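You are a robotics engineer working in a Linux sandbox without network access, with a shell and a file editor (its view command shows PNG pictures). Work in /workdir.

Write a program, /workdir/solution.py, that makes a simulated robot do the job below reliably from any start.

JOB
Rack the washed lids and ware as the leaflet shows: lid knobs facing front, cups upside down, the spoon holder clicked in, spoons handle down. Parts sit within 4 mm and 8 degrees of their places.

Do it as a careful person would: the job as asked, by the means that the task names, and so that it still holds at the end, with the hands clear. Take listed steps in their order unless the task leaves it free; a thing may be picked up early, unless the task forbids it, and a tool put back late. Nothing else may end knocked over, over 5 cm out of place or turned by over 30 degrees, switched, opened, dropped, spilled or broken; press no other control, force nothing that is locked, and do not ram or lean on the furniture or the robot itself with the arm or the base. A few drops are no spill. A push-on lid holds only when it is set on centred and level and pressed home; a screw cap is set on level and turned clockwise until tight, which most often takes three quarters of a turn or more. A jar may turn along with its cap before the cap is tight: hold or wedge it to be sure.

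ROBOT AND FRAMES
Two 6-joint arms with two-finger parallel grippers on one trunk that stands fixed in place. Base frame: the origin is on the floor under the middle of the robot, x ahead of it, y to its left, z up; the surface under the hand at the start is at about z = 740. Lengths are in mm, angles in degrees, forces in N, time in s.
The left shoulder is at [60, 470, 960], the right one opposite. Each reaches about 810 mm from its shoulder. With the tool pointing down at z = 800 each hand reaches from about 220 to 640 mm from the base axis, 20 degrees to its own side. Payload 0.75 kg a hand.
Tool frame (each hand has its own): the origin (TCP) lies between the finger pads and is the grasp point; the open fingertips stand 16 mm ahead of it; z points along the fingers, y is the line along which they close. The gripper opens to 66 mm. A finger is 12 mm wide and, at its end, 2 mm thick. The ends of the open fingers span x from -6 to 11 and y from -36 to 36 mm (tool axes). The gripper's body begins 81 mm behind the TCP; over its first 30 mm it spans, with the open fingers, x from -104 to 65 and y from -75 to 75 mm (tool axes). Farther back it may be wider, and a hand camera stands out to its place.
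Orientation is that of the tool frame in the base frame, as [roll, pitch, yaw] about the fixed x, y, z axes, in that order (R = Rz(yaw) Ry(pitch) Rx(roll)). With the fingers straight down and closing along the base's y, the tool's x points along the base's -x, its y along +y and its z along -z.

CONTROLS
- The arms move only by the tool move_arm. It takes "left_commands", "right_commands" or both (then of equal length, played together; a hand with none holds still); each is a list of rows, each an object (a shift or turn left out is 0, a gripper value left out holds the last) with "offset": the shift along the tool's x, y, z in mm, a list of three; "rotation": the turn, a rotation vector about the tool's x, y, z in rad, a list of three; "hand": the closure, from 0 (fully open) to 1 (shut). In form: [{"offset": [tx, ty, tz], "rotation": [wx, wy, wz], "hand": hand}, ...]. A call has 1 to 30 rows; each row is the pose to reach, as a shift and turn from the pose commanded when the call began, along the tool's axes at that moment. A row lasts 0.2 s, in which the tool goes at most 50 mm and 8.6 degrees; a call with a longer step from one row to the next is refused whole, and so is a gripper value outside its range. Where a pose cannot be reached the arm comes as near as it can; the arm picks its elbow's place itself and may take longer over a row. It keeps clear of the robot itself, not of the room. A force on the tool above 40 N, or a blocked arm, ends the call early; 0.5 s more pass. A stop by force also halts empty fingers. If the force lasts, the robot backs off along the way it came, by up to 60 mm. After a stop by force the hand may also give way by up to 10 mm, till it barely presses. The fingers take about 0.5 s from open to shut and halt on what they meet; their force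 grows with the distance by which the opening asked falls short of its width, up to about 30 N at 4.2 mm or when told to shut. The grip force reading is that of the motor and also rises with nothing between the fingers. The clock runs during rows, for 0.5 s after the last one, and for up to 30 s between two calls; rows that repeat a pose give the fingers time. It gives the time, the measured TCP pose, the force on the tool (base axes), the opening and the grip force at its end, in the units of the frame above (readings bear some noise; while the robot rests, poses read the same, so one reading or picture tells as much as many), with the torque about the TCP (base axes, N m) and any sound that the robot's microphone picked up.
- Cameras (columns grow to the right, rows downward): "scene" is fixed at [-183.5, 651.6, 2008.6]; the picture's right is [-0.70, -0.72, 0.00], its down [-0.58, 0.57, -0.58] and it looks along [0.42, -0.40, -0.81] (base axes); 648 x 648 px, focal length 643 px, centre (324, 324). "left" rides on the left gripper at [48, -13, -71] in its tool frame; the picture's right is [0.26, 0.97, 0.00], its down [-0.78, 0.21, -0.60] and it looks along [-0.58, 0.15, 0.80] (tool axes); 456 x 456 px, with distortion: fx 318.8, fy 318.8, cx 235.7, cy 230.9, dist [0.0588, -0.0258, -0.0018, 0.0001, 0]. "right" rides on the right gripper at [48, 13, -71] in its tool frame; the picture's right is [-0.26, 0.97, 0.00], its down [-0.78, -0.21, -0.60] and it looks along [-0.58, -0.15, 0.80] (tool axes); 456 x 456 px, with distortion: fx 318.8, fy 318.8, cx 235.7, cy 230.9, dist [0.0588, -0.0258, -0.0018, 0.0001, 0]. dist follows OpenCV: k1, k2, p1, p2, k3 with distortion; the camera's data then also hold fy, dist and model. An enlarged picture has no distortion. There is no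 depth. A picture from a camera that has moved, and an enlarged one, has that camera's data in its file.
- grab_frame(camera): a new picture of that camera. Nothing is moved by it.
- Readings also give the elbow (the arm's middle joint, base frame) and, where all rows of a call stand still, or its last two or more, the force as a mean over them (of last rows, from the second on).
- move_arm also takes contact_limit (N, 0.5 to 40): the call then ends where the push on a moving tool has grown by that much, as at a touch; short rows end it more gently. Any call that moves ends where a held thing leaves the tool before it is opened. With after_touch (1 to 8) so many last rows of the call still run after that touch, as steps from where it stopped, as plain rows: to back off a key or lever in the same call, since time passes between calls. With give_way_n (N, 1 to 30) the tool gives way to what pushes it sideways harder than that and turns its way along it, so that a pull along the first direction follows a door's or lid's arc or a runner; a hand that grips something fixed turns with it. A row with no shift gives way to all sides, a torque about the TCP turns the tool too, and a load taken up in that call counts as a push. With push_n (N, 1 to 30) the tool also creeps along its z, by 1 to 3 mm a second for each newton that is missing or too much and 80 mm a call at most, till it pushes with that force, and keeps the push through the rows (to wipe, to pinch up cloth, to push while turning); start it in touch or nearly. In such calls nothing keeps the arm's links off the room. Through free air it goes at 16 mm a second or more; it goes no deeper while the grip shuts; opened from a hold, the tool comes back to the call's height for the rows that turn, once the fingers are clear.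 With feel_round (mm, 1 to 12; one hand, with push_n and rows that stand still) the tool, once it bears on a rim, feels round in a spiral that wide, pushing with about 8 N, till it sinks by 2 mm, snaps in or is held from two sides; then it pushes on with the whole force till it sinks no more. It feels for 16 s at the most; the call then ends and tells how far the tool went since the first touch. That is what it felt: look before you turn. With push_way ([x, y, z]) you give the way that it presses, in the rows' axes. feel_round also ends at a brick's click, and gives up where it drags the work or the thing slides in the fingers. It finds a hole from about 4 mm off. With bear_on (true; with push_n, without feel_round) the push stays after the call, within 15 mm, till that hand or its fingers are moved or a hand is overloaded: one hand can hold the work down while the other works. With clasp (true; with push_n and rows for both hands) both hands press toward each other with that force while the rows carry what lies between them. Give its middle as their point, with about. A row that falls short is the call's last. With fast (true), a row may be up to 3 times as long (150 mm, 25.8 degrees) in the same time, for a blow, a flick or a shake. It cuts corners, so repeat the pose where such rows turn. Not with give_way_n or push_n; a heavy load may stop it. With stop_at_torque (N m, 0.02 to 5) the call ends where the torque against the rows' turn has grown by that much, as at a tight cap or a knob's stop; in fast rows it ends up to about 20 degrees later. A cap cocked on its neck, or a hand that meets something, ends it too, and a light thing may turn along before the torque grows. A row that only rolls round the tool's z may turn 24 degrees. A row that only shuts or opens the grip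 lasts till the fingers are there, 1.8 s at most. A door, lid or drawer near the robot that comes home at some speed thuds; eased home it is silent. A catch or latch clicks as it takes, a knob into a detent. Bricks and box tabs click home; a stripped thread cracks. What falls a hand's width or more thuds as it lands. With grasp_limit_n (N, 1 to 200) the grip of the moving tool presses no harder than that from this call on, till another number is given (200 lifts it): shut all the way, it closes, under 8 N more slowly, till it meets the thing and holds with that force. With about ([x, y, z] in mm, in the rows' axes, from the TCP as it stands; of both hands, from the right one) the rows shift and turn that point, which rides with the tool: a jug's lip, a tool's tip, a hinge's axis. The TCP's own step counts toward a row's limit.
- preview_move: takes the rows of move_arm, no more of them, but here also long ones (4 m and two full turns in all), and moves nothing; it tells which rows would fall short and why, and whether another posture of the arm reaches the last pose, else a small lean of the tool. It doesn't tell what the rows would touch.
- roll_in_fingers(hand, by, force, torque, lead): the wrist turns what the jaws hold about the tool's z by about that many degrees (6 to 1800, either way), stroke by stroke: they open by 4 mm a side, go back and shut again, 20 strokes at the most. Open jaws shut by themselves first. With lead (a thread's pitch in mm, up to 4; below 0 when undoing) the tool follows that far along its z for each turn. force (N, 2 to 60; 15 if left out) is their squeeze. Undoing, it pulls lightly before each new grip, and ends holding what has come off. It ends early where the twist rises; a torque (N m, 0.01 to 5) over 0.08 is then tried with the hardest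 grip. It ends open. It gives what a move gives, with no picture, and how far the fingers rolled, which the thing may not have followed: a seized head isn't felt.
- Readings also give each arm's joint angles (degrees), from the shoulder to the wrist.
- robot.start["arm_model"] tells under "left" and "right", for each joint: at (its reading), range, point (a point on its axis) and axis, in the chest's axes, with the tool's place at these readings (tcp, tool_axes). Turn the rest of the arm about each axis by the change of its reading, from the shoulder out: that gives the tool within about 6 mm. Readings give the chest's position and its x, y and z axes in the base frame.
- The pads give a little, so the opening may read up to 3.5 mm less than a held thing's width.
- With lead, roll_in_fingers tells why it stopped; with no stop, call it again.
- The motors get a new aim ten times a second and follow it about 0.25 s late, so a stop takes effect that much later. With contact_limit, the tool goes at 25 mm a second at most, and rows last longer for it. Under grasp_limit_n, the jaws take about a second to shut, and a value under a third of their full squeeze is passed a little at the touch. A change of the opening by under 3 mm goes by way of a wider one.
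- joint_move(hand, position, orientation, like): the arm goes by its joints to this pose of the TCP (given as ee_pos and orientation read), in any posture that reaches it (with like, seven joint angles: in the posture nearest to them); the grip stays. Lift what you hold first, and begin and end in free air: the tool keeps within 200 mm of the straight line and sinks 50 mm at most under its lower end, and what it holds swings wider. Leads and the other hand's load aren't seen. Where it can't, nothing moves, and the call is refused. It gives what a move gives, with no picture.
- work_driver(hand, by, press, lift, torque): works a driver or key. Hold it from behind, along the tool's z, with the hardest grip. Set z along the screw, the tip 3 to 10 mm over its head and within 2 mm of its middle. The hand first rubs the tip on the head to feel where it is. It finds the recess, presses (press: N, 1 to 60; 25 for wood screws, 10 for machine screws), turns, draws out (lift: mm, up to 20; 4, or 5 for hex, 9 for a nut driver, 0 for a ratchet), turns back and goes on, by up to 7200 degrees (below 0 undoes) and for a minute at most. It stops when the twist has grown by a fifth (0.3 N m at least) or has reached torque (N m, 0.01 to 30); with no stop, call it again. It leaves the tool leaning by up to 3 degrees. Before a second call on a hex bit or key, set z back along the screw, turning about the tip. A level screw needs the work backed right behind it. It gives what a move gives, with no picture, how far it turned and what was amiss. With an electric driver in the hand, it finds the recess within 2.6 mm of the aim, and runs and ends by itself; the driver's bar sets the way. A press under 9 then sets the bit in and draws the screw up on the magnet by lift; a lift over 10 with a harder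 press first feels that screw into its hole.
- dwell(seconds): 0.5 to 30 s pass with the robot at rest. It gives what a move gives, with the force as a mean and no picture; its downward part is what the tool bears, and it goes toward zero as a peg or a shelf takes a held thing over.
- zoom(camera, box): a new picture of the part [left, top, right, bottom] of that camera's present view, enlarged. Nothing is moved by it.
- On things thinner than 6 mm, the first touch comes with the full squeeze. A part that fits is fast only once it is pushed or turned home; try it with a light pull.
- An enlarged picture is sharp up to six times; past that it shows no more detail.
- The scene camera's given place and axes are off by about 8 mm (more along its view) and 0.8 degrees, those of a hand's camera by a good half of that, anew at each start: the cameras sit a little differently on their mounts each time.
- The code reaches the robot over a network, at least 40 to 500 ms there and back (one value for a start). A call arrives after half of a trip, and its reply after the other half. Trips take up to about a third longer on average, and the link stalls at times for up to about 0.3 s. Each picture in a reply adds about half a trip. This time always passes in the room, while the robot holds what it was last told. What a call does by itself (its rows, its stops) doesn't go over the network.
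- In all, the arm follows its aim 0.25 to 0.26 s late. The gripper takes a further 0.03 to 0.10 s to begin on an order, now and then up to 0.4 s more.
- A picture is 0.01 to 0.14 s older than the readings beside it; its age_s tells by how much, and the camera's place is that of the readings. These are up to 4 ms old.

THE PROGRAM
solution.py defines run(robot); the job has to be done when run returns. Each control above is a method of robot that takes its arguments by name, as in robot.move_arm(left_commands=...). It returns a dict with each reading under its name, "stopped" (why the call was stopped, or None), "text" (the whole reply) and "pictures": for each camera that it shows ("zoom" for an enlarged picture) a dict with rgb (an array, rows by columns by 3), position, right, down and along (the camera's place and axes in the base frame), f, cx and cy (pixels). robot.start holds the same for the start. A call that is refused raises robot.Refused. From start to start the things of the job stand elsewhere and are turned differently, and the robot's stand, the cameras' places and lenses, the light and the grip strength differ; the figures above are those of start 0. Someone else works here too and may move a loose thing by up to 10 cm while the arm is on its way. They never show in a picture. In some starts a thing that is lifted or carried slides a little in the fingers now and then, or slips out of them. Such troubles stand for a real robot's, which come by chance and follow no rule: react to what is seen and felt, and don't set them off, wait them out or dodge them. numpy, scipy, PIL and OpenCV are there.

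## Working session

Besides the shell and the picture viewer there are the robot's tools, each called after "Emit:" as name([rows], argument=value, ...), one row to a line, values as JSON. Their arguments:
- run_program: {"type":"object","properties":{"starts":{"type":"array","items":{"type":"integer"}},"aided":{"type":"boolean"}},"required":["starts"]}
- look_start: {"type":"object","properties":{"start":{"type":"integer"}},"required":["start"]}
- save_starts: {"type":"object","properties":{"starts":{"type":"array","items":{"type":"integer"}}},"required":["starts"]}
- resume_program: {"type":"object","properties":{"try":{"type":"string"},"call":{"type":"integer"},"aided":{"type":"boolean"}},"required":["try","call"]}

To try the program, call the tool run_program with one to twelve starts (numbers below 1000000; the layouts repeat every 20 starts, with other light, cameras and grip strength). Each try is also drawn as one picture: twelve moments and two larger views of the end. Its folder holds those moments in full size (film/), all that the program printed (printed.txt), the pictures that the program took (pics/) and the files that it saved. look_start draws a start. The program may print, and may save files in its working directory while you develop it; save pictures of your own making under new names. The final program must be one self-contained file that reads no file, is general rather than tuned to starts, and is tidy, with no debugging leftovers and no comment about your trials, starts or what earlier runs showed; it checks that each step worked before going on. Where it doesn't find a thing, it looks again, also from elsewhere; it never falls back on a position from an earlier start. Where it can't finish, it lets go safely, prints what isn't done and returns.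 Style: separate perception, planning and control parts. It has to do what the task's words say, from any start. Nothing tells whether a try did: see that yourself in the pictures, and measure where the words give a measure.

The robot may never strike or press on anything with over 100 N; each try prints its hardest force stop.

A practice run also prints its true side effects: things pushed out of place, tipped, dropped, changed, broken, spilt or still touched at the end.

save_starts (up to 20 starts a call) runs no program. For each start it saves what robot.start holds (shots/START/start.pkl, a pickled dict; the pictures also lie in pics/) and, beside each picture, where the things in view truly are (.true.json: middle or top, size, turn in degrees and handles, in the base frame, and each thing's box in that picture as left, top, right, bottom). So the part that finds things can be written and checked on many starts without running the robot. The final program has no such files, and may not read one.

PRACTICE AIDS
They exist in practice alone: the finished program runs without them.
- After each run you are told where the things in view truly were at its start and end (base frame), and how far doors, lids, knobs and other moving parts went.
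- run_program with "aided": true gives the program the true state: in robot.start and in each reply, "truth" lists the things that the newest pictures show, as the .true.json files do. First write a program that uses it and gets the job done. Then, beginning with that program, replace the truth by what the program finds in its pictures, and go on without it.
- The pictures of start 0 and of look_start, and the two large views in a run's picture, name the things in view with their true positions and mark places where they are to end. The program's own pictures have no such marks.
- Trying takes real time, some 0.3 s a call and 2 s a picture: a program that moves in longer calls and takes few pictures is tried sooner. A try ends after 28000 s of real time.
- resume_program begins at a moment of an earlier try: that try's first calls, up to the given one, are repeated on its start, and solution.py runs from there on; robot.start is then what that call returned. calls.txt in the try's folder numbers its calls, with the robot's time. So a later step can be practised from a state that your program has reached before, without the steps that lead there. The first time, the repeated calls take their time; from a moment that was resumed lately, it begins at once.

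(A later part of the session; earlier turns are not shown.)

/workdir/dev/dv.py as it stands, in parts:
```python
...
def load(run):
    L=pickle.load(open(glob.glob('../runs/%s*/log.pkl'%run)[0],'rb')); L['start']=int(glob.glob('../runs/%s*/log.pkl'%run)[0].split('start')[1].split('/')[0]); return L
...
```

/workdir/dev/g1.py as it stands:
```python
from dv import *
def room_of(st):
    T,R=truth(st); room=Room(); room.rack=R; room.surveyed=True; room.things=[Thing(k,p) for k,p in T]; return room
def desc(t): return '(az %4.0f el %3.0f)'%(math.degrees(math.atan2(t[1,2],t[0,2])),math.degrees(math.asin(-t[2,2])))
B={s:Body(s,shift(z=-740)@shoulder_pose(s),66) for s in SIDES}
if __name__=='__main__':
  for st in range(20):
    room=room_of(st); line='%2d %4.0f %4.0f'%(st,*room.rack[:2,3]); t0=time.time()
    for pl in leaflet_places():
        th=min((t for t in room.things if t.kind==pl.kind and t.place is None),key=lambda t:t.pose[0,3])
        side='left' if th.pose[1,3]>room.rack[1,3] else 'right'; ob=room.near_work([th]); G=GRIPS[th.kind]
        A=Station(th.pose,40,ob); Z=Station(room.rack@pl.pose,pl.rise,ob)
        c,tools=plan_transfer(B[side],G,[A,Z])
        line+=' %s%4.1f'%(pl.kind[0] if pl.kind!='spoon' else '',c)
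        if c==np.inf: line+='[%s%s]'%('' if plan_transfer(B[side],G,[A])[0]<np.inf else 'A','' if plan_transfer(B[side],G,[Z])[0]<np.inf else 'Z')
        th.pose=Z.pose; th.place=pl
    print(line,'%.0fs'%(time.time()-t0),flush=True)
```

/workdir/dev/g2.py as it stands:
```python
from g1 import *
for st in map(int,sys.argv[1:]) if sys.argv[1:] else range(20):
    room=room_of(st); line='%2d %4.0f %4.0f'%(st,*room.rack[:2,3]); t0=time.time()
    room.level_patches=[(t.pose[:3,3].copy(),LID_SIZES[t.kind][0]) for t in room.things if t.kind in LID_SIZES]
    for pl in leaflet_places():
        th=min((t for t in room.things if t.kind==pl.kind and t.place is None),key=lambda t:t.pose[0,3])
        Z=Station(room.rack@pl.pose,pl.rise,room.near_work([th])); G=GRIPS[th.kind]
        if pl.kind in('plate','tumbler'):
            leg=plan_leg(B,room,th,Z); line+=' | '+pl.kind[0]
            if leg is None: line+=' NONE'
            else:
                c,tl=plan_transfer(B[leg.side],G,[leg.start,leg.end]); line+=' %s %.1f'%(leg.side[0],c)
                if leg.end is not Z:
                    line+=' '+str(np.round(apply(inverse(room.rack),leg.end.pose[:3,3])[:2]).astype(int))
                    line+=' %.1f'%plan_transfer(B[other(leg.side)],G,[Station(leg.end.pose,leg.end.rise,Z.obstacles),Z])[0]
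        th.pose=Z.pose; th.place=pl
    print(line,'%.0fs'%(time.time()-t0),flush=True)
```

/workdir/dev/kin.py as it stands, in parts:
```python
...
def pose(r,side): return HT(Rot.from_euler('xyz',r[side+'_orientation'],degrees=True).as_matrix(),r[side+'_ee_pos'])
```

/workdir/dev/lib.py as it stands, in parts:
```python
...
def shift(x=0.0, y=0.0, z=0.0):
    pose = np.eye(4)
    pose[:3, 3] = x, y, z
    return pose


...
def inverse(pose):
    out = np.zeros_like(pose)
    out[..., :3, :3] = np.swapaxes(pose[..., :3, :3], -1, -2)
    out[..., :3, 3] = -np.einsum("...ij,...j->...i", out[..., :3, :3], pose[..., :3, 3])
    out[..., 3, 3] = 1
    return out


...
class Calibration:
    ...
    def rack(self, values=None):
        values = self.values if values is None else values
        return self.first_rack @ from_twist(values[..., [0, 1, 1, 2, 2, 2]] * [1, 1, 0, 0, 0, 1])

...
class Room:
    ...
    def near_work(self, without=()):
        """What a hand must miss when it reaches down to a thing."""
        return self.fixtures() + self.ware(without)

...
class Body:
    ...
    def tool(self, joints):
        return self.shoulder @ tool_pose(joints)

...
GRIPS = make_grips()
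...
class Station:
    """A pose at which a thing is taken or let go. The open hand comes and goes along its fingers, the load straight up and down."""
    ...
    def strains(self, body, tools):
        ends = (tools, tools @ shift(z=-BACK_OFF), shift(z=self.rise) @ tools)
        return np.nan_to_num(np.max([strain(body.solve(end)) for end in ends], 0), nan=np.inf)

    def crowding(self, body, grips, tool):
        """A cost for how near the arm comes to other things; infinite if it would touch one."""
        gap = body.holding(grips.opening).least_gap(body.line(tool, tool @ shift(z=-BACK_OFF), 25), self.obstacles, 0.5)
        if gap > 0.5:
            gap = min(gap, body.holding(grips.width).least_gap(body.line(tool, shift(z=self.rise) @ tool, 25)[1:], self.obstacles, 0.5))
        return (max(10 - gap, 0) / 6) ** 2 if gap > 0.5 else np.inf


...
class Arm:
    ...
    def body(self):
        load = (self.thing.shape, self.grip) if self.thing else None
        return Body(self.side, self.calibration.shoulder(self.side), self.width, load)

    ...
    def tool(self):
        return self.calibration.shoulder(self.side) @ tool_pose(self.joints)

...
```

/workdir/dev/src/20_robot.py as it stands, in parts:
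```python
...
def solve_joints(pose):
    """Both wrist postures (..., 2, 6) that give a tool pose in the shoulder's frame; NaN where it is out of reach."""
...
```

```bash
cd /workdir/dev; cat > g3.py <<'EOF'
from g1 import *
def why(body,tool,ob,G):
    out=[]
    for t in (tool,tool@shift(z=-50),shift(z=40)@tool):
        j=solve_joints(inverse(body.shoulder)@t)[0]; out.append(np.round(j).tolist() if not np.isnan(j).any() else None)
    return out
for st in (5,8,9,16):
    room=room_of(st); th=max((t for t in room.things if t.kind=='tumbler'),key=lambda t:t.pose[0,3]); print(st,[np.round(t.pose[:2,3]).tolist() for t in room.things if t.kind=='tumbler'],room.rack[:2,3])
    G=GRIPS['tumbler']; room.things=[t for t in room.things if t.kind=='tumbler']; S=Station(th.pose,40,room.near_work([th])); b=B['left']
    tools=S.pose@G.spins@G.tools[:,None]
    J=solve_joints(inverse(b.shoulder)@tools)[...,0,:]; st_=S.strains(b,tools)
    for g,s in np.argwhere(~np.isnan(J[...,0])):
        if g%2==0: print('  g',g,desc(tools[g,s]),why(b,tools[g,s],0,0),'%.1f'%st_[g,s], S.crowding(b,G,tools[g,s]) if st_[g,s]<9 else '')
EOF
python3 g3.py | cut -c1-220
```

```text
5 [[802.0, 376.0], [655.0, 513.0], [577.0, 593.0]] [512.  -3.]
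  g 0 (az  -80 el  90) [None, None, None] inf 
  g 0 (az  -68 el  90) [None, None, None] inf 
  g 0 (az  -56 el  90) [None, None, None] inf 
  g 0 (az  -44 el  90) [None, None, None] inf 
  g 0 (az  -32 el  90) [None, None, None] inf 
  g 0 (az  -20 el  90) [None, None, None] inf 
  g 0 (az   -8 el  90) [None, None, None] inf 
  g 0 (az    4 el  90) [None, None, None] inf 
  g 0 (az   16 el  90) [None, None, None] inf 
  g 0 (az   28 el  90) [None, None, None] inf 
  g 0 (az   40 el  90) [None, None, None] inf 
  g 0 (az   52 el  90) [None, None, None] inf 
  g 0 (az   64 el  90) [None, None, None] inf 
  g 0 (az   76 el  90) [None, None, None] inf 
  g 0 (az   88 el  90) [None, None, None] inf 
  g 0 (az  100 el  90) [None, None, None] inf 
  g 0 (az  112 el  90) [None, None, None] inf 
  g 0 (az  124 el  90) [None, None, None] inf 
  g 0 (az  136 el  90) [None, None, None] inf 
  g 0 (az  148 el  90) [None, None, None] inf 
  g 0 (az  160 el  90) [None, None, None] inf 
  g 0 (az  172 el  90) [None, None, None] inf 
  g 0 (az -176 el  90) [None, None, None] inf 
  g 0 (az -164 el  90) [None, None, None] inf 
  g 0 (az -152 el  90) [None, None, None] inf 
  g 0 (az -140 el  90) [None, None, None] inf 
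  g 0 (az -128 el  90) [None, None, None] inf 
  g 0 (az -116 el  90) [None, None, None] inf 
  g 0 (az -104 el  90) [None, None, None] inf 
  g 0 (az  -92 el  90) [None, None, None] inf 
  g 2 (az  100 el  75) [None, None, None] inf 
  g 2 (az  112 el  75) [None, None, None] inf 
  g 2 (az  124 el  75) [None, None, None] inf 
  g 2 (az  136 el  75) [None, None, None] inf 
  g 2 (az  148 el  75) [None, None, None] inf 
  g 2 (az  160 el  75) [None, None, None] inf 
  g 2 (az  172 el  75) [None, None, None] inf 
  g 2 (az -176 el  75) [None, None, None] inf 
  g 2 (az -164 el  75) [None, None, None] inf 
  g 2 (az -152 el  75) [None, None, None] inf 
  g 2 (az -140 el  75) [None, None, None] inf 
  g 2 (az -128 el  75) [None, None, None] inf 
  g 2 (az -116 el  75) [None, None, None] inf 
  g 2 (az -104 el  75) [None, None, None] inf 
  g 2 (az  -92 el  75) [None, None, None] inf 
  g 2 (az  -80 el  75) [None, None, None] inf 
  g 2 (az  -68 el  75) [None, None, None] inf 
  g 2 (az  -56 el  75) [None, None, None] inf 
  g 2 (az  -44 el  75) [None, None, None] inf 
  g 2 (az  -32 el  75) [None, None, None] inf 
  g 2 (az  -20 el  75) [None, None, None] inf 
  g 2 (az   -8 el  75) [None, None, None] inf 
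  g 2 (az    4 el  75) [None, None, None] inf 
  g 2 (az   16 el  75) [None, None, None] inf 
  g 2 (az   28 el  75) [None, None, None] inf 
  g 2 (az   40 el  75) [None, None, None] inf 
  g 2 (az   52 el  75) [None, None, None] inf 
  g 2 (az   64 el  75) [None, None, None] inf 
  g 2 (az   76 el  75) [None, None, None] inf 
  g 2 (az   88 el  75) [None, None, None] inf 
  g 4 (az  100 el  60) [None, None, None] inf 
  g 4 (az  112 el  60) [None, None, None] inf 
  g 4 (az  124 el  60) [None, None, None] inf 
  g 4 (az  136 el  60) [None, None, None] inf 
  g 4 (az  148 el  60) [None, None, None] inf 
  g 4 (az  160 el  60) [None, None, None] inf 
  g 4 (az  172 el  60) [None, None, None] inf 
  g 4 (az -176 el  60) [None, None, None] inf 
  g 4 (az -164 el  60) [None, None, None] inf 
  g 4 (az -152 el  60) [None, None, None] inf 
  g 4 (az -140 el  60) [None, None, None] inf 
  g 4 (az -128 el  60) [None, None, None] inf 
  g 4 (az -116 el  60) [None, None, None] inf 
  g 4 (az -104 el  60) [None, None, None] inf 
  g 4 (az  -92 el  60) [None, None, None] inf 
  g 4 (az  -80 el  60) [None, None, None] inf 
  g 4 (az  -68 el  60) [None, None, None] inf 
  g 4 (az  -56 el  60) [None, None, None] inf 
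  g 4 (az  -44 el  60) [None, None, None] inf 
  g 4 (az  -32 el  60) [None, None, None] inf 
  g 4 (az  -20 el  60) [None, None, None] inf 
  g 4 (az   -8 el  60) [None, None, None] inf 
  g 4 (az    4 el  60) [None, None, None] inf 
  g 4 (az   16 el  60) [None, None, None] inf 
  g 4 (az   28 el  60) [None, None, None] inf 
  g 4 (az   40 el  60) [None, None, None] inf 
  g 4 (az   52 el  60) [None, None, None] inf 
  g 4 (az   64 el  60) [None, None, None] inf 
  g 4 (az   76 el  60) [None, None, None] inf 
  g 4 (az   88 el  60) [None, None, None] inf 
  g 6 (az  100 el  48) [None, None, None] inf 
  g 6 (az  112 el  48) [None, None, None] inf 
  g 6 (az  124 el  48) [None, None, None] inf 
  g 6 (az  136 el  48) [None, None, None] inf 
  g 6 (az  148 el  48) [None, None, None] inf 
  g 6 (az  160 el  48) [None, None, None] inf 
  g 6 (az  172 el  48) [None, None, None] inf 
  g 6 (az -176 el  48) [None, None, None] inf 
  g 6 (az -164 el  48) [None, None, None] inf 
  g 6 (az -152 el  48) [None, None, None] inf 
  g 6 (az -140 el  48) [None, None, None] inf 
  g 6 (az -128 el  48) [None, None, None] inf 
  g 6 (az -116 el  48) [None, None, None] inf 
  g 6 (az -104 el  48) [None, None, None] inf 
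  g 6 (az  -92 el  48) [None, None, None] inf 
  g 6 (az  -80 el  48) [None, None, None] inf 
  g 6 (az  -68 el  48) [None, None, None] inf 
  g 6 (az  -56 el  48) [None, None, None] inf 
  g 6 (az  -44 el  48) [None, None, None] inf 
  g 6 (az  -32 el  48) [None, [-0.0, 65.0, 32.0, -28.0, 49.0, -136.0], None] inf 
  g 6 (az  -20 el  48) [None, [-3.0, 59.0, 44.0, -18.0, 38.0, -153.0], None] inf 
  g 6 (az   -8 el  48) [None, [-7.0, 57.0, 48.0, -1.0, 33.0, -178.0], None] inf 
  g 6 (az    4 el  48) [None, [-11.0, 58.0, 45.0, 16.0, 37.0, 156.0], None] inf 
  g 6 (az   16 el  48) [None, [-14.0, 64.0, 35.0, 27.0, 47.0, 138.0], None] inf 
  g 6 (az   28 el  48) [None, None, None] inf 
  g 6 (az   40 el  48) [None, None, None] inf 
  g 6 (az   52 el  48) [None, None, None] inf 
  g 6 (az   64 el  48) [None, None, None] inf 
  g 6 (az   76 el  48) [None, None, None] inf 
  g 6 (az   88 el  48) [None, None, None] inf 
  g 8 (az  100 el  36) [None, None, None] inf 
  g 8 (az  112 el  36) [None, None, None] inf 
  g 8 (az  124 el  36) [None, None, None] inf 
  g 8 (az  136 el  36) [None, None, None] inf 
  g 8 (az  148 el  36) [None, None, None] inf 
  g 8 (az  160 el  36) [None, None, None] inf 
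  g 8 (az  172 el  36) [None, None, None] inf 
  g 8 (az -176 el  36) [None, None, None] inf 
  g 8 (az -164 el  36) [None, None, None] inf 
  g 8 (az -152 el  36) [None, None, None] inf 
  g 8 (az -140 el  36) [None, None, None] inf 
  g 8 (az -128 el  36) [None, None, None] inf 
  g 8 (az -116 el  36) [None, None, None] inf 
  g 8 (az -104 el  36) [None, None, None] inf 
  g 8 (az  -92 el  36) [None, None, None] inf 
  g 8 (az  -80 el  36) [None, None, None] inf 
  g 8 (az  -68 el  36) [None, None, None] inf 
  g 8 (az  -56 el  36) [None, None, None] inf 
  g 8 (az  -44 el  36) [None, [5.0, 68.0, 34.0, -53.0, 50.0, -106.0], None] inf 
  g 8 (az  -32 el  36) [[-0.0, 74.0, 28.0, -44.0, 38.0, -123.0], [2.0, 58.0, 54.0, -57.0, 33.0, -107.0], [-0.0, 69.0, 29.0, -41.0, 40.0, -126.0]] inf 
  g 8 (az  -20 el  36) [[-4.0, 67.0, 41.0, -36.0, 23.0, -136.0], [-2.0, 54.0, 63.0, -53.0, 18.0, -118.0], [-4.0, 63.0, 42.0, -32.0, 26.0, -141.0]] inf 
  g 8 (az   -8 el  36) [[-7.0, 65.0, 45.0, -3.0, 16.0, -177.0], [-7.0, 52.0, 66.0, -6.0, 8.0, -173.0], [-7.0, 61.0, 45.0, -2.0, 20.0, -177.0]] inf 
  g 8 (az    4 el  36) [[-10.0, 67.0, 42.0, 34.0, 21.0, 140.0], [-12.0, 53.0, 63.0, 51.0, 16.0, 121.0], [-10.0, 62.0, 43.0, 29.0, 25.0, 145.0]] inf 
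  g 8 (az   16 el  36) [[-14.0, 72.0, 31.0, 44.0, 35.0, 123.0], [-16.0, 57.0, 55.0, 57.0, 31.0, 107.0], [-14.0, 68.0, 31.0, 41.0, 38.0, 127.0]] inf 
  g 8 (az   28 el  36) [None, [-19.0, 66.0, 38.0, 53.0, 47.0, 105.0], None] inf 
  g 8 (az   40 el  36) [None, None, None] inf 
  g 8 (az   52 el  36) [None, None, None] inf 
  g 8 (az   64 el  36) [None, None, None] inf 
  g 8 (az   76 el  36) [None, None, None] inf 
  g 8 (az   88 el  36) [None, None, None] inf 
  g 10 (az  100 el  24) [None, None, None] inf 
  g 10 (az  112 el  24) [None, None, None] inf 
  g 10 (az  124 el  24) [None, None, None] inf 
  g 10 (az  136 el  24) [None, None, None] inf 
  g 10 (az  148 el  24) [None, None, None] inf 
  g 10 (az  160 el  24) [None, None, None] inf 
  g 10 (az  172 el  24) [None, None, None] inf 
  g 10 (az -176 el  24) [None, None, None] inf 
  g 10 (az -164 el  24) [None, None, None] inf 
  g 10 (az -152 el  24) [None, None, None] inf 
  g 10 (az -140 el  24) [None, None, None] inf 
  g 10 (az -128 el  24) [None, None, None] inf 
  g 10 (az -116 el  24) [None, None, None] inf 
  g 10 (az -104 el  24) [None, None, None] inf 
  g 10 (az  -92 el  24) [None, None, None] inf 
  g 10 (az  -80 el  24) [None, None, None] inf 
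  g 10 (az  -68 el  24) [None, None, None] inf 
  g 10 (az  -56 el  24) [None, None, None] inf 
  g 10 (az  -44 el  24) [None, [7.0, 67.0, 46.0, -77.0, 47.0, -81.0], None] inf 
  g 10 (az  -32 el  24) [[1.0, 71.0, 41.0, -80.0, 30.0, -87.0], [3.0, 58.0, 63.0, -94.0, 32.0, -69.0], [1.0, 66.0, 44.0, -75.0, 31.0, -92.0]] inf 
  g 10 (az  -20 el  24) [[-3.0, 66.0, 52.0, -99.0, 16.0, -73.0], [-1.0, 54.0, 72.0, -122.0, 20.0, -49.0], [-3.0, 61.0, 54.0, -88.0, 16.0, -85.0]] inf 
  g 10 (az   -8 el  24) [[-7.0, 64.0, 55.0, -170.0, 5.0, -10.0], [-7.0, 53.0, 75.0, -176.0, 14.0, -4.0], [-7.0, 59.0, 57.0, -155.0, 2.0, -24.0]] inf 
  g 10 (az    4 el  24) [[-11.0, 65.0, 52.0, 103.0, 14.0, 71.0], [-12.0, 54.0, 73.0, 127.0, 19.0, 45.0], [-11.0, 60.0, 54.0, 90.0, 14.0, 83.0]] inf 
  g 10 (az   16 el  24) [[-15.0, 70.0, 43.0, 82.0, 28.0, 86.0], [-17.0, 58.0, 64.0, 97.0, 30.0, 67.0], [-15.0, 65.0, 46.0, 77.0, 29.0, 91.0]] inf 
  g 10 (az   28 el  24) [None, [-21.0, 65.0, 49.0, 79.0, 45.0, 80.0], [-18.0, 77.0, 21.0, 64.0, 46.0, 102.0]] inf 
  g 10 (az   40 el  24) [None, None, None] inf 
  g 10 (az   52 el  24) [None, None, None] inf 
  g 10 (az   64 el  24) [None, None, None] inf 
  g 10 (az   76 el  24) [None, None, None] inf 
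  g 10 (az   88 el  24) [None, None, None] inf 
8 [[809.0, 449.0], [674.0, 488.0], [544.0, 463.0]] [524.   0.]
  g 0 (az -136 el  90) [None, None, None] inf 
  g 0 (az -124 el  90) [None, None, None] inf 
  g 0 (az -112 el  90) [None, None, None] inf 
  g 0 (az -100 el  90) [None, None, None] inf 
  g 0 (az  -88 el  90) [None, None, None] inf 
  g 0 (az  -76 el  90) [None, None, None] inf 
  g 0 (az  -64 el  90) [None, None, None] inf 
  g 0 (az  -52 el  90) [None, None, None] inf 
  g 0 (az  -40 el  90) [None, None, None] inf 
  g 0 (az  -28 el  90) [None, None, None] inf 
  g 0 (az  -16 el  90) [None, None, None] inf 
  g 0 (az   -4 el  90) [None, None, None] inf 
  g 0 (az    8 el  90) [None, None, None] inf 
  g 0 (az   20 el  90) [None, None, None] inf 
  g 0 (az   32 el  90) [None, None, None] inf 
  g 0 (az   44 el  90) [None, None, None] inf 
  g 0 (az   56 el  90) [None, None, None] inf 
  g 0 (az   68 el  90) [None, None, None] inf 
  g 0 (az   80 el  90) [None, None, None] inf 
  g 0 (az   92 el  90) [None, None, None] inf 
  g 0 (az  104 el  90) [None, None, None] inf 
  g 0 (az  116 el  90) [None, None, None] inf 
  g 0 (az  128 el  90) [None, None, None] inf 
  g 0 (az  140 el  90) [None, None, None] inf 
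  g 0 (az  152 el  90) [None, None, None] inf 
  g 0 (az  164 el  90) [None, None, None] inf 
  g 0 (az  176 el  90) [None, None, None] inf 
  g 0 (az -172 el  90) [None, None, None] inf 
  g 0 (az -160 el  90) [None, None, None] inf 
  g 0 (az -148 el  90) [None, None, None] inf 
  g 2 (az   44 el  75) [None, None, None] inf 
  g 2 (az   56 el  75) [None, None, None] inf 
  g 2 (az   68 el  75) [None, None, None] inf 
  g 2 (az   80 el  75) [None, None, None] inf 
  g 2 (az   92 el  75) [None, None, None] inf 
  g 2 (az  104 el  75) [None, None, None] inf 
  g 2 (az  116 el  75) [None, None, None] inf 
  g 2 (az  128 el  75) [None, None, None] inf 
  g 2 (az  140 el  75) [None, None, None] inf 
  g 2 (az  152 el  75) [None, None, None] inf 
  g 2 (az  164 el  75) [None, None, None] inf 
  g 2 (az  176 el  75) [None, None, None] inf 
  g 2 (az -172 el  75) [None, None, None] inf 
  g 2 (az -160 el  75) [None, None, None] inf 
  g 2 (az -148 el  75) [None, None, None] inf 
  g 2 (az -136 el  75) [None, None, None] inf 
  g 2 (az -124 el  75) [None, None, None] inf 
  g 2 (az -112 el  75) [None, None, None] inf 
  g 2 (az -100 el  75) [None, None, None] inf 
  g 2 (az  -88 el  75) [None, None, None] inf 
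  g 2 (az  -76 el  75) [None, None, None] inf 
  g 2 (az  -64 el  75) [None, None, None] inf 
  g 2 (az  -52 el  75) [None, None, None] inf 
  g 2 (az  -40 el  75) [None, None, None] inf 
  g 2 (az  -28 el  75) [None, None, None] inf 
  g 2 (az  -16 el  75) [None, None, None] inf 
  g 2 (az   -4 el  75) [None, None, None] inf 
  g 2 (az    8 el  75) [None, None, None] inf 
  g 2 (az   20 el  75) [None, None, None] inf 
  g 2 (az   32 el  75) [None, None, None] inf 
  g 4 (az   44 el  60) [None, None, None] inf 
  g 4 (az   56 el  60) [None, None, None] inf 
  g 4 (az   68 el  60) [None, None, None] inf 
  g 4 (az   80 el  60) [None, None, None] inf 
  g 4 (az   92 el  60) [None, None, None] inf 
  g 4 (az  104 el  60) [None, None, None] inf 
  g 4 (az  116 el  60) [None, None, None] inf 
  g 4 (az  128 el  60) [None, None, None] inf 
  g 4 (az  140 el  60) [None, None, None] inf 
  g 4 (az  152 el  60) [None, None, None] inf 
  g 4 (az  164 el  60) [None, None, None] inf 
  g 4 (az  176 el  60) [None, None, None] inf 
  g 4 (az -172 el  60) [None, None, None] inf 
  g 4 (az -160 el  60) [None, None, None] inf 
  g 4 (az -148 el  60) [None, None, None] inf 
  g 4 (az -136 el  60) [None, None, None] inf 
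  g 4 (az -124 el  60) [None, None, None] inf 
  g 4 (az -112 el  60) [None, None, None] inf 
  g 4 (az -100 el  60) [None, None, None] inf 
  g 4 (az  -88 el  60) [None, None, None] inf 
  g 4 (az  -76 el  60) [None, None, None] inf 
  g 4 (az  -64 el  60) [None, None, None] inf 
  g 4 (az  -52 el  60) [None, None, None] inf 
  g 4 (az  -40 el  60) [None, None, None] inf 
  g 4 (az  -28 el  60) [None, None, None] inf 
  g 4 (az  -16 el  60) [None, None, None] inf 
  g 4 (az   -4 el  60) [None, None, None] inf 
  g 4 (az    8 el  60) [None, None, None] inf 
  g 4 (az   20 el  60) [None, None, None] inf 
  g 4 (az   32 el  60) [None, None, None] inf 
  g 6 (az   44 el  48) [None, None, None] inf 
  g 6 (az   56 el  48) [None, None, None] inf 
  g 6 (az   68 el  48) [None, None, None] inf 
  g 6 (az   80 el  48) [None, None, None] inf 
  g 6 (az   92 el  48) [None, None, None] inf 
  g 6 (az  104 el  48) [None, None, None] inf 
  g 6 (az  116 el  48) [None, None, None] inf 
  g 6 (az  128 el  48) [None, None, None] inf 
  g 6 (az  140 el  48) [None, None, None] inf 
  g 6 (az  152 el  48) [None, None, None] inf 
  g 6 (az  164 el  48) [None, None, None] inf 
  g 6 (az  176 el  48) [None, None, None] inf 
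  g 6 (az -172 el  48) [None, None, None] inf 
  g 6 (az -160 el  48) [None, None, None] inf 
  g 6 (az -148 el  48) [None, None, None] inf 
  g 6 (az -136 el  48) [None, None, None] inf 
  g 6 (az -124 el  48) [None, None, None] inf 
< truncated lines 290-475 >
... 109 el  48) [None, None, None] inf 
  g 6 (az  121 el  48) [None, None, None] inf 
  g 6 (az  133 el  48) [None, None, None] inf 
  g 6 (az  145 el  48) [None, None, None] inf 
  g 6 (az  157 el  48) [None, None, None] inf 
  g 6 (az  169 el  48) [None, None, None] inf 
  g 6 (az -179 el  48) [None, None, None] inf 
  g 6 (az -167 el  48) [None, None, None] inf 
  g 6 (az -155 el  48) [None, None, None] inf 
  g 8 (az -143 el  36) [None, None, None] inf 
  g 8 (az -131 el  36) [None, None, None] inf 
  g 8 (az -119 el  36) [None, None, None] inf 
  g 8 (az -107 el  36) [None, None, None] inf 
  g 8 (az  -95 el  36) [None, None, None] inf 
  g 8 (az  -83 el  36) [None, None, None] inf 
  g 8 (az  -71 el  36) [None, None, None] inf 
  g 8 (az  -59 el  36) [None, None, None] inf 
  g 8 (az  -47 el  36) [None, None, None] inf 
  g 8 (az  -35 el  36) [None, [13.0, 67.0, 36.0, -53.0, 49.0, -106.0], None] inf 
  g 8 (az  -23 el  36) [[8.0, 73.0, 29.0, -44.0, 37.0, -123.0], [10.0, 58.0, 54.0, -57.0, 32.0, -107.0], [8.0, 69.0, 30.0, -41.0, 39.0, -127.0]] inf 
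  g 8 (az  -11 el  36) [[5.0, 67.0, 41.0, -35.0, 22.0, -138.0], [6.0, 54.0, 63.0, -52.0, 17.0, -119.0], [5.0, 63.0, 42.0, -31.0, 25.0, -143.0]] inf 
  g 8 (az    1 el  36) [[1.0, 65.0, 45.0, -1.0, 16.0, -179.0], [1.0, 52.0, 66.0, -1.0, 8.0, -179.0], [1.0, 61.0, 45.0, -0.0, 20.0, -179.0]] inf 
  g 8 (az   13 el  36) [[-2.0, 67.0, 42.0, 34.0, 22.0, 138.0], [-3.0, 53.0, 63.0, 52.0, 17.0, 120.0], [-2.0, 63.0, 42.0, 30.0, 25.0, 143.0]] inf 
  g 8 (az   25 el  36) [[-5.0, 73.0, 29.0, 44.0, 36.0, 123.0], [-7.0, 58.0, 55.0, 57.0, 31.0, 107.0], [-5.0, 69.0, 30.0, 41.0, 39.0, 127.0]] inf 
  g 8 (az   37 el  36) [None, [-11.0, 67.0, 36.0, 53.0, 49.0, 106.0], None] inf 
  g 8 (az   49 el  36) [None, None, None] inf 
  g 8 (az   61 el  36) [None, None, None] inf 
  g 8 (az   73 el  36) [None, None, None] inf 
  g 8 (az   85 el  36) [None, None, None] inf 
  g 8 (az   97 el  36) [None, None, None] inf 
  g 8 (az  109 el  36) [None, None, None] inf 
  g 8 (az  121 el  36) [None, None, None] inf 
  g 8 (az  133 el  36) [None, None, None] inf 
  g 8 (az  145 el  36) [None, None, None] inf 
  g 8 (az  157 el  36) [None, None, None] inf 
  g 8 (az  169 el  36) [None, None, None] inf 
  g 8 (az -179 el  36) [None, None, None] inf 
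  g 8 (az -167 el  36) [None, None, None] inf 
  g 8 (az -155 el  36) [None, None, None] inf 
  g 10 (az -143 el  24) [None, None, None] inf 
  g 10 (az -131 el  24) [None, None, None] inf 
  g 10 (az -119 el  24) [None, None, None] inf 
  g 10 (az -107 el  24) [None, None, None] inf 
  g 10 (az  -95 el  24) [None, None, None] inf 
  g 10 (az  -83 el  24) [None, None, None] inf 
  g 10 (az  -71 el  24) [None, None, None] inf 
  g 10 (az  -59 el  24) [None, None, None] inf 
  g 10 (az  -47 el  24) [None, None, None] inf 
  g 10 (az  -35 el  24) [None, [15.0, 66.0, 47.0, -78.0, 46.0, -81.0], None] inf 
  g 10 (az  -23 el  24) [[9.0, 70.0, 42.0, -81.0, 29.0, -87.0], [11.0, 58.0, 63.0, -95.0, 31.0, -68.0], [9.0, 65.0, 44.0, -76.0, 30.0, -92.0]] inf 
  g 10 (az  -11 el  24) [[5.0, 66.0, 52.0, -100.0, 15.0, -73.0], [7.0, 54.0, 72.0, -124.0, 19.0, -47.0], [5.0, 61.0, 54.0, -89.0, 15.0, -84.0]] inf 
  g 10 (az    1 el  24) [[1.0, 64.0, 55.0, -178.0, 5.0, -2.0], [1.0, 53.0, 75.0, -179.0, 14.0, -1.0], [1.0, 59.0, 57.0, -175.0, 2.0, -5.0]] inf 
  g 10 (az   13 el  24) [[-3.0, 66.0, 52.0, 101.0, 15.0, 72.0], [-4.0, 54.0, 72.0, 125.0, 19.0, 46.0], [-3.0, 61.0, 54.0, 89.0, 14.0, 84.0]] inf 
  g 10 (az   25 el  24) [[-6.0, 70.0, 42.0, 81.0, 29.0, 86.0], [-9.0, 58.0, 64.0, 96.0, 31.0, 68.0], [-6.0, 65.0, 45.0, 76.0, 29.0, 92.0]] inf 
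  g 10 (az   37 el  24) [None, [-13.0, 66.0, 47.0, 79.0, 45.0, 80.0], [-9.0, 79.0, 17.0, 63.0, 48.0, 105.0]] inf 
  g 10 (az   49 el  24) [None, None, None] inf 
  g 10 (az   61 el  24) [None, None, None] inf 
  g 10 (az   73 el  24) [None, None, None] inf 
  g 10 (az   85 el  24) [None, None, None] inf 
  g 10 (az   97 el  24) [None, None, None] inf 
  g 10 (az  109 el  24) [None, None, None] inf 
  g 10 (az  121 el  24) [None, None, None] inf 
  g 10 (az  133 el  24) [None, None, None] inf 
  g 10 (az  145 el  24) [None, None, None] inf 
  g 10 (az  157 el  24) [None, None, None] inf 
  g 10 (az  169 el  24) [None, None, None] inf 
  g 10 (az -179 el  24) [None, None, None] inf 
  g 10 (az -167 el  24) [None, None, None] inf 
  g 10 (az -155 el  24) [None, None, None] inf 
16 [[785.0, 390.0], [615.0, 450.0], [545.0, 395.0]] [510. -48.]
  g 0 (az  107 el  90) [None, None, None] inf 
  g 0 (az  119 el  90) [None, None, None] inf 
  g 0 (az  131 el  90) [None, None, None] inf 
  g 0 (az  143 el  90) [None, None, None] inf 
  g 0 (az  155 el  90) [None, None, None] inf 
  g 0 (az  167 el  90) [None, None, None] inf 
  g 0 (az  179 el  90) [None, None, None] inf 
  g 0 (az -169 el  90) [None, None, None] inf 
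  g 0 (az -157 el  90) [None, None, None] inf 
  g 0 (az -145 el  90) [None, None, None] inf 
  g 0 (az -133 el  90) [None, None, None] inf 
  g 0 (az -121 el  90) [None, None, None] inf 
  g 0 (az -109 el  90) [None, None, None] inf 
  g 0 (az  -97 el  90) [None, None, None] inf 
  g 0 (az  -85 el  90) [None, None, None] inf 
  g 0 (az  -73 el  90) [None, None, None] inf 
  g 0 (az  -61 el  90) [None, None, None] inf 
  g 0 (az  -49 el  90) [None, None, None] inf 
  g 0 (az  -37 el  90) [None, None, None] inf 
  g 0 (az  -25 el  90) [None, None, None] inf 
  g 0 (az  -13 el  90) [None, None, None] inf 
  g 0 (az   -1 el  90) [None, None, None] inf 
  g 0 (az   11 el  90) [None, None, None] inf 
  g 0 (az   23 el  90) [None, None, None] inf 
  g 0 (az   35 el  90) [None, None, None] inf 
  g 0 (az   47 el  90) [None, None, None] inf 
  g 0 (az   59 el  90) [None, None, None] inf 
  g 0 (az   71 el  90) [None, None, None] inf 
  g 0 (az   83 el  90) [None, None, None] inf 
  g 0 (az   95 el  90) [None, None, None] inf 
  g 2 (az  -73 el  75) [None, None, None] inf 
  g 2 (az  -61 el  75) [None, None, None] inf 
  g 2 (az  -49 el  75) [None, None, None] inf 
  g 2 (az  -37 el  75) [None, None, None] inf 
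  g 2 (az  -25 el  75) [None, None, None] inf 
  g 2 (az  -13 el  75) [None, None, None] inf 
  g 2 (az   -1 el  75) [None, None, None] inf 
  g 2 (az   11 el  75) [None, None, None] inf 
  g 2 (az   23 el  75) [None, None, None] inf 
  g 2 (az   35 el  75) [None, None, None] inf 
  g 2 (az   47 el  75) [None, None, None] inf 
  g 2 (az   59 el  75) [None, None, None] inf 
  g 2 (az   71 el  75) [None, None, None] inf 
  g 2 (az   83 el  75) [None, None, None] inf 
  g 2 (az   95 el  75) [None, None, None] inf 
  g 2 (az  107 el  75) [None, None, None] inf 
  g 2 (az  119 el  75) [None, None, None] inf 
  g 2 (az  131 el  75) [None, None, None] inf 
  g 2 (az  143 el  75) [None, None, None] inf 
  g 2 (az  155 el  75) [None, None, None] inf 
  g 2 (az  167 el  75) [None, None, None] inf 
  g 2 (az  179 el  75) [None, None, None] inf 
  g 2 (az -169 el  75) [None, None, None] inf 
  g 2 (az -157 el  75) [None, None, None] inf 
  g 2 (az -145 el  75) [None, None, None] inf 
  g 2 (az -133 el  75) [None, None, None] inf 
  g 2 (az -121 el  75) [None, None, None] inf 
  g 2 (az -109 el  75) [None, None, None] inf 
  g 2 (az  -97 el  75) [None, None, None] inf 
  g 2 (az  -85 el  75) [None, None, None] inf 
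  g 4 (az  -73 el  60) [None, None, None] inf 
  g 4 (az  -61 el  60) [None, None, None] inf 
  g 4 (az  -49 el  60) [None, None, None] inf 
  g 4 (az  -37 el  60) [None, None, None] inf 
  g 4 (az  -25 el  60) [None, None, None] inf 
  g 4 (az  -13 el  60) [None, [-5.0, 68.0, 21.0, -5.0, 62.0, -171.0], None] inf 
  g 4 (az   -1 el  60) [None, [-7.0, 67.0, 22.0, 4.0, 62.0, 173.0], None] inf 
  g 4 (az   11 el  60) [None, None, None] inf 
  g 4 (az   23 el  60) [None, None, None] inf 
  g 4 (az   35 el  60) [None, None, None] inf 
  g 4 (az   47 el  60) [None, None, None] inf 
  g 4 (az   59 el  60) [None, None, None] inf 
  g 4 (az   71 el  60) [None, None, None] inf 
  g 4 (az   83 el  60) [None, None, None] inf 
  g 4 (az   95 el  60) [None, None, None] inf 
  g 4 (az  107 el  60) [None, None, None] inf 
  g 4 (az  119 el  60) [None, None, None] inf 
  g 4 (az  131 el  60) [None, None, None] inf 
  g 4 (az  143 el  60) [None, None, None] inf 
  g 4 (az  155 el  60) [None, None, None] inf 
  g 4 (az  167 el  60) [None, None, None] inf 
  g 4 (az  179 el  60) [None, None, None] inf 
  g 4 (az -169 el  60) [None, None, None] inf 
  g 4 (az -157 el  60) [None, None, None] inf 
  g 4 (az -145 el  60) [None, None, None] inf 
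  g 4 (az -133 el  60) [None, None, None] inf 
  g 4 (az -121 el  60) [None, None, None] inf 
  g 4 (az -109 el  60) [None, None, None] inf 
  g 4 (az  -97 el  60) [None, None, None] inf 
  g 4 (az  -85 el  60) [None, None, None] inf 
  g 6 (az  -73 el  48) [None, None, None] inf 
  g 6 (az  -61 el  48) [None, None, None] inf 
  g 6 (az  -49 el  48) [None, None, None] inf 
  g 6 (az  -37 el  48) [None, [2.0, 61.0, 39.0, -34.0, 50.0, -125.0], None] inf 
  g 6 (az  -25 el  48) [[-2.0, 70.0, 30.0, -22.0, 43.0, -146.0], [-1.0, 55.0, 52.0, -27.0, 37.0, -139.0], [-2.0, 67.0, 28.0, -21.0, 48.0, -148.0]] inf 
  g 6 (az  -13 el  48) [[-5.0, 66.0, 37.0, -10.0, 36.0, -166.0], [-4.0, 52.0, 57.0, -12.0, 30.0, -163.0], [-5.0, 63.0, 36.0, -9.0, 40.0, -167.0]] inf 
  g 6 (az   -1 el  48) [[-8.0, 66.0, 38.0, 8.0, 35.0, 169.0], [-8.0, 52.0, 57.0, 10.0, 29.0, 166.0], [-8.0, 62.0, 37.0, 7.0, 40.0, 170.0]] inf 
  g 6 (az   11 el  48) [[-10.0, 69.0, 31.0, 21.0, 42.0, 148.0], [-12.0, 55.0, 52.0, 26.0, 36.0, 141.0], [-10.0, 66.0, 29.0, 20.0, 46.0, 150.0]] inf 
  g 6 (az   23 el  48) [None, [-15.0, 60.0, 41.0, 33.0, 48.0, 127.0], None] inf 
  g 6 (az   35 el  48) [None, None, None] inf 
  g 6 (az   47 el  48) [None, None, None] inf 
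  g 6 (az   59 el  48) [None, None, None] inf 
  g 6 (az   71 el  48) [None, None, None] inf 
  g 6 (az   83 el  48) [None, None, None] inf 
  g 6 (az   95 el  48) [None, None, None] inf 
  g 6 (az  107 el  48) [None, None, None] inf 
  g 6 (az  119 el  48) [None, None, None] inf 
  g 6 (az  131 el  48) [None, None, None] inf 
  g 6 (az  143 el  48) [None, None, None] inf 
  g 6 (az  155 el  48) [None, None, None] inf 
  g 6 (az  167 el  48) [None, None, None] inf 
  g 6 (az  179 el  48) [None, None, None] inf 
  g 6 (az -169 el  48) [None, None, None] inf 
  g 6 (az -157 el  48) [None, None, None] inf 
  g 6 (az -145 el  48) [None, None, None] inf 
  g 6 (az -133 el  48) [None, None, None] inf 
  g 6 (az -121 el  48) [None, None, None] inf 
  g 6 (az -109 el  48) [None, None, None] inf 
  g 6 (az  -97 el  48) [None, None, None] inf 
  g 6 (az  -85 el  48) [None, None, None] inf 
  g 8 (az  -73 el  36) [None, None, None] inf 
  g 8 (az  -61 el  36) [None, None, None] inf 
  g 8 (az  -49 el  36) [None, [8.0, 67.0, 35.0, -55.0, 56.0, -100.0], None] inf 
  g 8 (az  -37 el  36) [[2.0, 69.0, 36.0, -52.0, 40.0, -110.0], [5.0, 57.0, 56.0, -61.0, 38.0, -98.0], [2.0, 65.0, 37.0, -49.0, 42.0, -114.0]] inf 
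  g 8 (az  -25 el  36) [[-1.0, 63.0, 49.0, -52.0, 25.0, -116.0], [1.0, 51.0, 67.0, -64.0, 23.0, -101.0], [-1.0, 59.0, 50.0, -46.0, 27.0, -123.0]] 1.0 inf
  g 8 (az  -13 el  36) [[-4.0, 61.0, 55.0, -33.0, 13.0, -143.0], [-4.0, 49.0, 72.0, -56.0, 9.0, -119.0], [-4.0, 56.0, 55.0, -26.0, 16.0, -150.0]] inf 
  g 8 (az   -1 el  36) [[-8.0, 60.0, 55.0, 27.0, 12.0, 149.0], [-8.0, 49.0, 73.0, 51.0, 8.0, 125.0], [-8.0, 56.0, 55.0, 21.0, 16.0, 156.0]] inf 
  g 8 (az   11 el  36) [[-11.0, 63.0, 50.0, 51.0, 23.0, 118.0], [-13.0, 51.0, 68.0, 65.0, 21.0, 102.0], [-11.0, 58.0, 51.0, 45.0, 26.0, 125.0]] 1.0 0.0033522786606172876
  g 8 (az   23 el  36) [[-14.0, 68.0, 38.0, 53.0, 38.0, 110.0], [-17.0, 56.0, 58.0, 61.0, 36.0, 98.0], [-14.0, 64.0, 39.0, 49.0, 40.0, 114.0]] inf 
  g 8 (az   35 el  36) [None, [-20.0, 65.0, 39.0, 55.0, 53.0, 99.0], None] inf 
  g 8 (az   47 el  36) [None, None, None] inf 
  g 8 (az   59 el  36) [None, None, None] inf 
  g 8 (az   71 el  36) [None, None, None] inf 
  g 8 (az   83 el  36) [None, None, None] inf 
  g 8 (az   95 el  36) [None, None, None] inf 
  g 8 (az  107 el  36) [None, None, None] inf 
  g 8 (az  119 el  36) [None, None, None] inf 
  g 8 (az  131 el  36) [None, None, None] inf 
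  g 8 (az  143 el  36) [None, None, None] inf 
  g 8 (az  155 el  36) [None, None, None] inf 
  g 8 (az  167 el  36) [None, None, None] inf 
  g 8 (az  179 el  36) [None, None, None] inf 
  g 8 (az -169 el  36) [None, None, None] inf 
  g 8 (az -157 el  36) [None, None, None] inf 
  g 8 (az -145 el  36) [None, None, None] inf 
  g 8 (az -133 el  36) [None, None, None] inf 
  g 8 (az -121 el  36) [None, None, None] inf 
  g 8 (az -109 el  36) [None, None, None] inf 
  g 8 (az  -97 el  36) [None, None, None] inf 
  g 8 (az  -85 el  36) [None, None, None] inf 
  g 10 (az  -73 el  24) [None, None, None] inf 
  g 10 (az  -61 el  24) [None, None, None] inf 
  g 10 (az  -49 el  24) [None, [10.0, 67.0, 44.0, -75.0, 54.0, -80.0], [6.0, 78.0, 19.0, -66.0, 55.0, -98.0]] inf 
  g 10 (az  -37 el  24) [[3.0, 69.0, 46.0, -82.0, 37.0, -81.0], [7.0, 58.0, 64.0, -90.0, 39.0, -68.0], [3.0, 64.0, 48.0, -78.0, 37.0, -85.0]] inf 
  g 10 (az  -25 el  24) [[0.0, 63.0, 58.0, -100.0, 23.0, -68.0], [2.0, 53.0, 75.0, -113.0, 27.0, -53.0], [0.0, 58.0, 59.0, -93.0, 23.0, -76.0]] 1.0 inf
  g 10 (az  -13 el  24) [[-4.0, 61.0, 63.0, -138.0, 12.0, -38.0], [-3.0, 50.0, 81.0, -151.0, 19.0, -24.0], [-4.0, 56.0, 64.0, -125.0, 10.0, -51.0]] inf 
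  g 10 (az   -1 el  24) [[-8.0, 61.0, 63.0, 145.0, 11.0, 32.0], [-9.0, 50.0, 81.0, 156.0, 18.0, 19.0], [-8.0, 56.0, 65.0, 132.0, 9.0, 44.0]] inf 
  g 10 (az   11 el  24) [[-12.0, 63.0, 58.0, 103.0, 22.0, 66.0], [-14.0, 52.0, 76.0, 116.0, 26.0, 50.0], [-12.0, 58.0, 60.0, 95.0, 21.0, 75.0]] 1.1 inf
  g 10 (az   23 el  24) [[-16.0, 68.0, 48.0, 84.0, 35.0, 79.0], [-19.0, 57.0, 66.0, 93.0, 37.0, 67.0], [-16.0, 63.0, 50.0, 80.0, 35.0, 85.0]] inf 
  g 10 (az   35 el  24) [[-18.0, 81.0, 20.0, 68.0, 52.0, 94.0], [-22.0, 66.0, 47.0, 77.0, 52.0, 78.0], [-18.0, 74.0, 26.0, 68.0, 52.0, 95.0]] inf 
  g 10 (az   47 el  24) [None, None, None] inf 
  g 10 (az   59 el  24) [None, None, None] inf 
  g 10 (az   71 el  24) [None, None, None] inf 
  g 10 (az   83 el  24) [None, None, None] inf 
  g 10 (az   95 el  24) [None, None, None] inf 
  g 10 (az  107 el  24) [None, None, None] inf 
  g 10 (az  119 el  24) [None, None, None] inf 
  g 10 (az  131 el  24) [None, None, None] inf 
  g 10 (az  143 el  24) [None, None, None] inf 
  g 10 (az  155 el  24) [None, None, None] inf 
  g 10 (az  167 el  24) [None, None, None] inf 
  g 10 (az  179 el  24) [None, None, None] inf 
  g 10 (az -169 el  24) [None, None, None] inf 
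  g 10 (az -157 el  24) [None, None, None] inf 
  g 10 (az -145 el  24) [None, None, None] inf 
  g 10 (az -133 el  24) [None, None, None] inf 
  g 10 (az -121 el  24) [None, None, None] inf 
  g 10 (az -109 el  24) [None, None, None] inf 
  g 10 (az  -97 el  24) [None, None, None] inf 
  g 10 (az  -85 el  24) [None, None, None] inf 
```

```bash
cd /workdir/dev; python3 - <<'EOF'
import pickle
s=pickle.load(open('/workdir/shots/0/start.pkl','rb')); m=s['arm_model']['left']
print([ (j.get('range')) for j in (m['joints'] if 'joints' in m else m.values()) if isinstance(j,dict)])
import glob
for f in sorted(glob.glob('/workdir/runs/01*/log.pkl')):
    v=pickle.load(open(f,'rb'))['cal'][0]; print(v[12:18].round(1),v[30:36].round(1))
EOF
```

```text
[]
[-0.4 -0.5 -0.   0.9 -1.4 -5.7] [ 0.3 -0.5  0.  -1.4 -0.9 -3.2]
[-2.4  0.1 -1.3  3.7 -1.4 -0.5] [-1.6 -0.5  0.   1.4  1.8 -0.7]
[-0.1  0.4 -0.4 -0.5 -0.4 -2.3] [ 0.3  0.   0.2 -2.1 -0.2  2.3]
[-1.8  0.6 -0.6  4.2 -0.5  0.1] [-0.   0.2 -0.2 -1.9  1.8  0.7]
[-0.  -0.3 -0.2  1.2  2.  -1.3] [-0.2 -0.5 -0.2  1.6  0.3 -1.7]
[-0.9  0.  -0.2  2.4  1.2  5. ] [ 0.6 -0.2  0.2 -2.6  1.4  0.5]
```

```bash
cd /workdir/dev; python3 - <<'EOF'
import pickle
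s=pickle.load(open('/workdir/shots/0/start.pkl','rb')); m=s['arm_model']['left']
print(str(m)[:900])
EOF
```

```text
{'at': [50.6, 9.03, 0.0, 77.3, 0.02, 94.44, 50.32], 'range': [[-175.0, 175.0], [-104.0, 70.0], [0.0, 0.0], [2.0, 178.0], [-175.0, 175.0], [-105.0, 126.0], [-175.0, 175.0]], 'point': [[60.0, 470.0, -48.0], [60.0, 470.0, 0.0], [60.0, 470.0, 0.0], [127.2, 388.2, 286.9], [253.9, 233.9, 299.7], [317.2, 156.8, 306.1], [316.3, 157.9, 201.4]], 'axis': [[0.0, 0.0, -1.0], [0.7728, 0.6347, 0.0], [0.0, 0.0, 0.0], [0.7728, 0.6347, 0.0], [-0.6334, 0.7712, -0.0639], [0.7728, 0.6347, -0.0004], [0.0089, -0.0102, 0.9999]], 'slides': [False, False, False, False, False, False, False], 'tcp': [315.5, 158.8, 106.4], 'tool_axes': [[-1.0, 0.004, 0.0081], [0.0041, 0.9999, 0.0102], [-0.0081, 0.0102, -0.9999]]}
```

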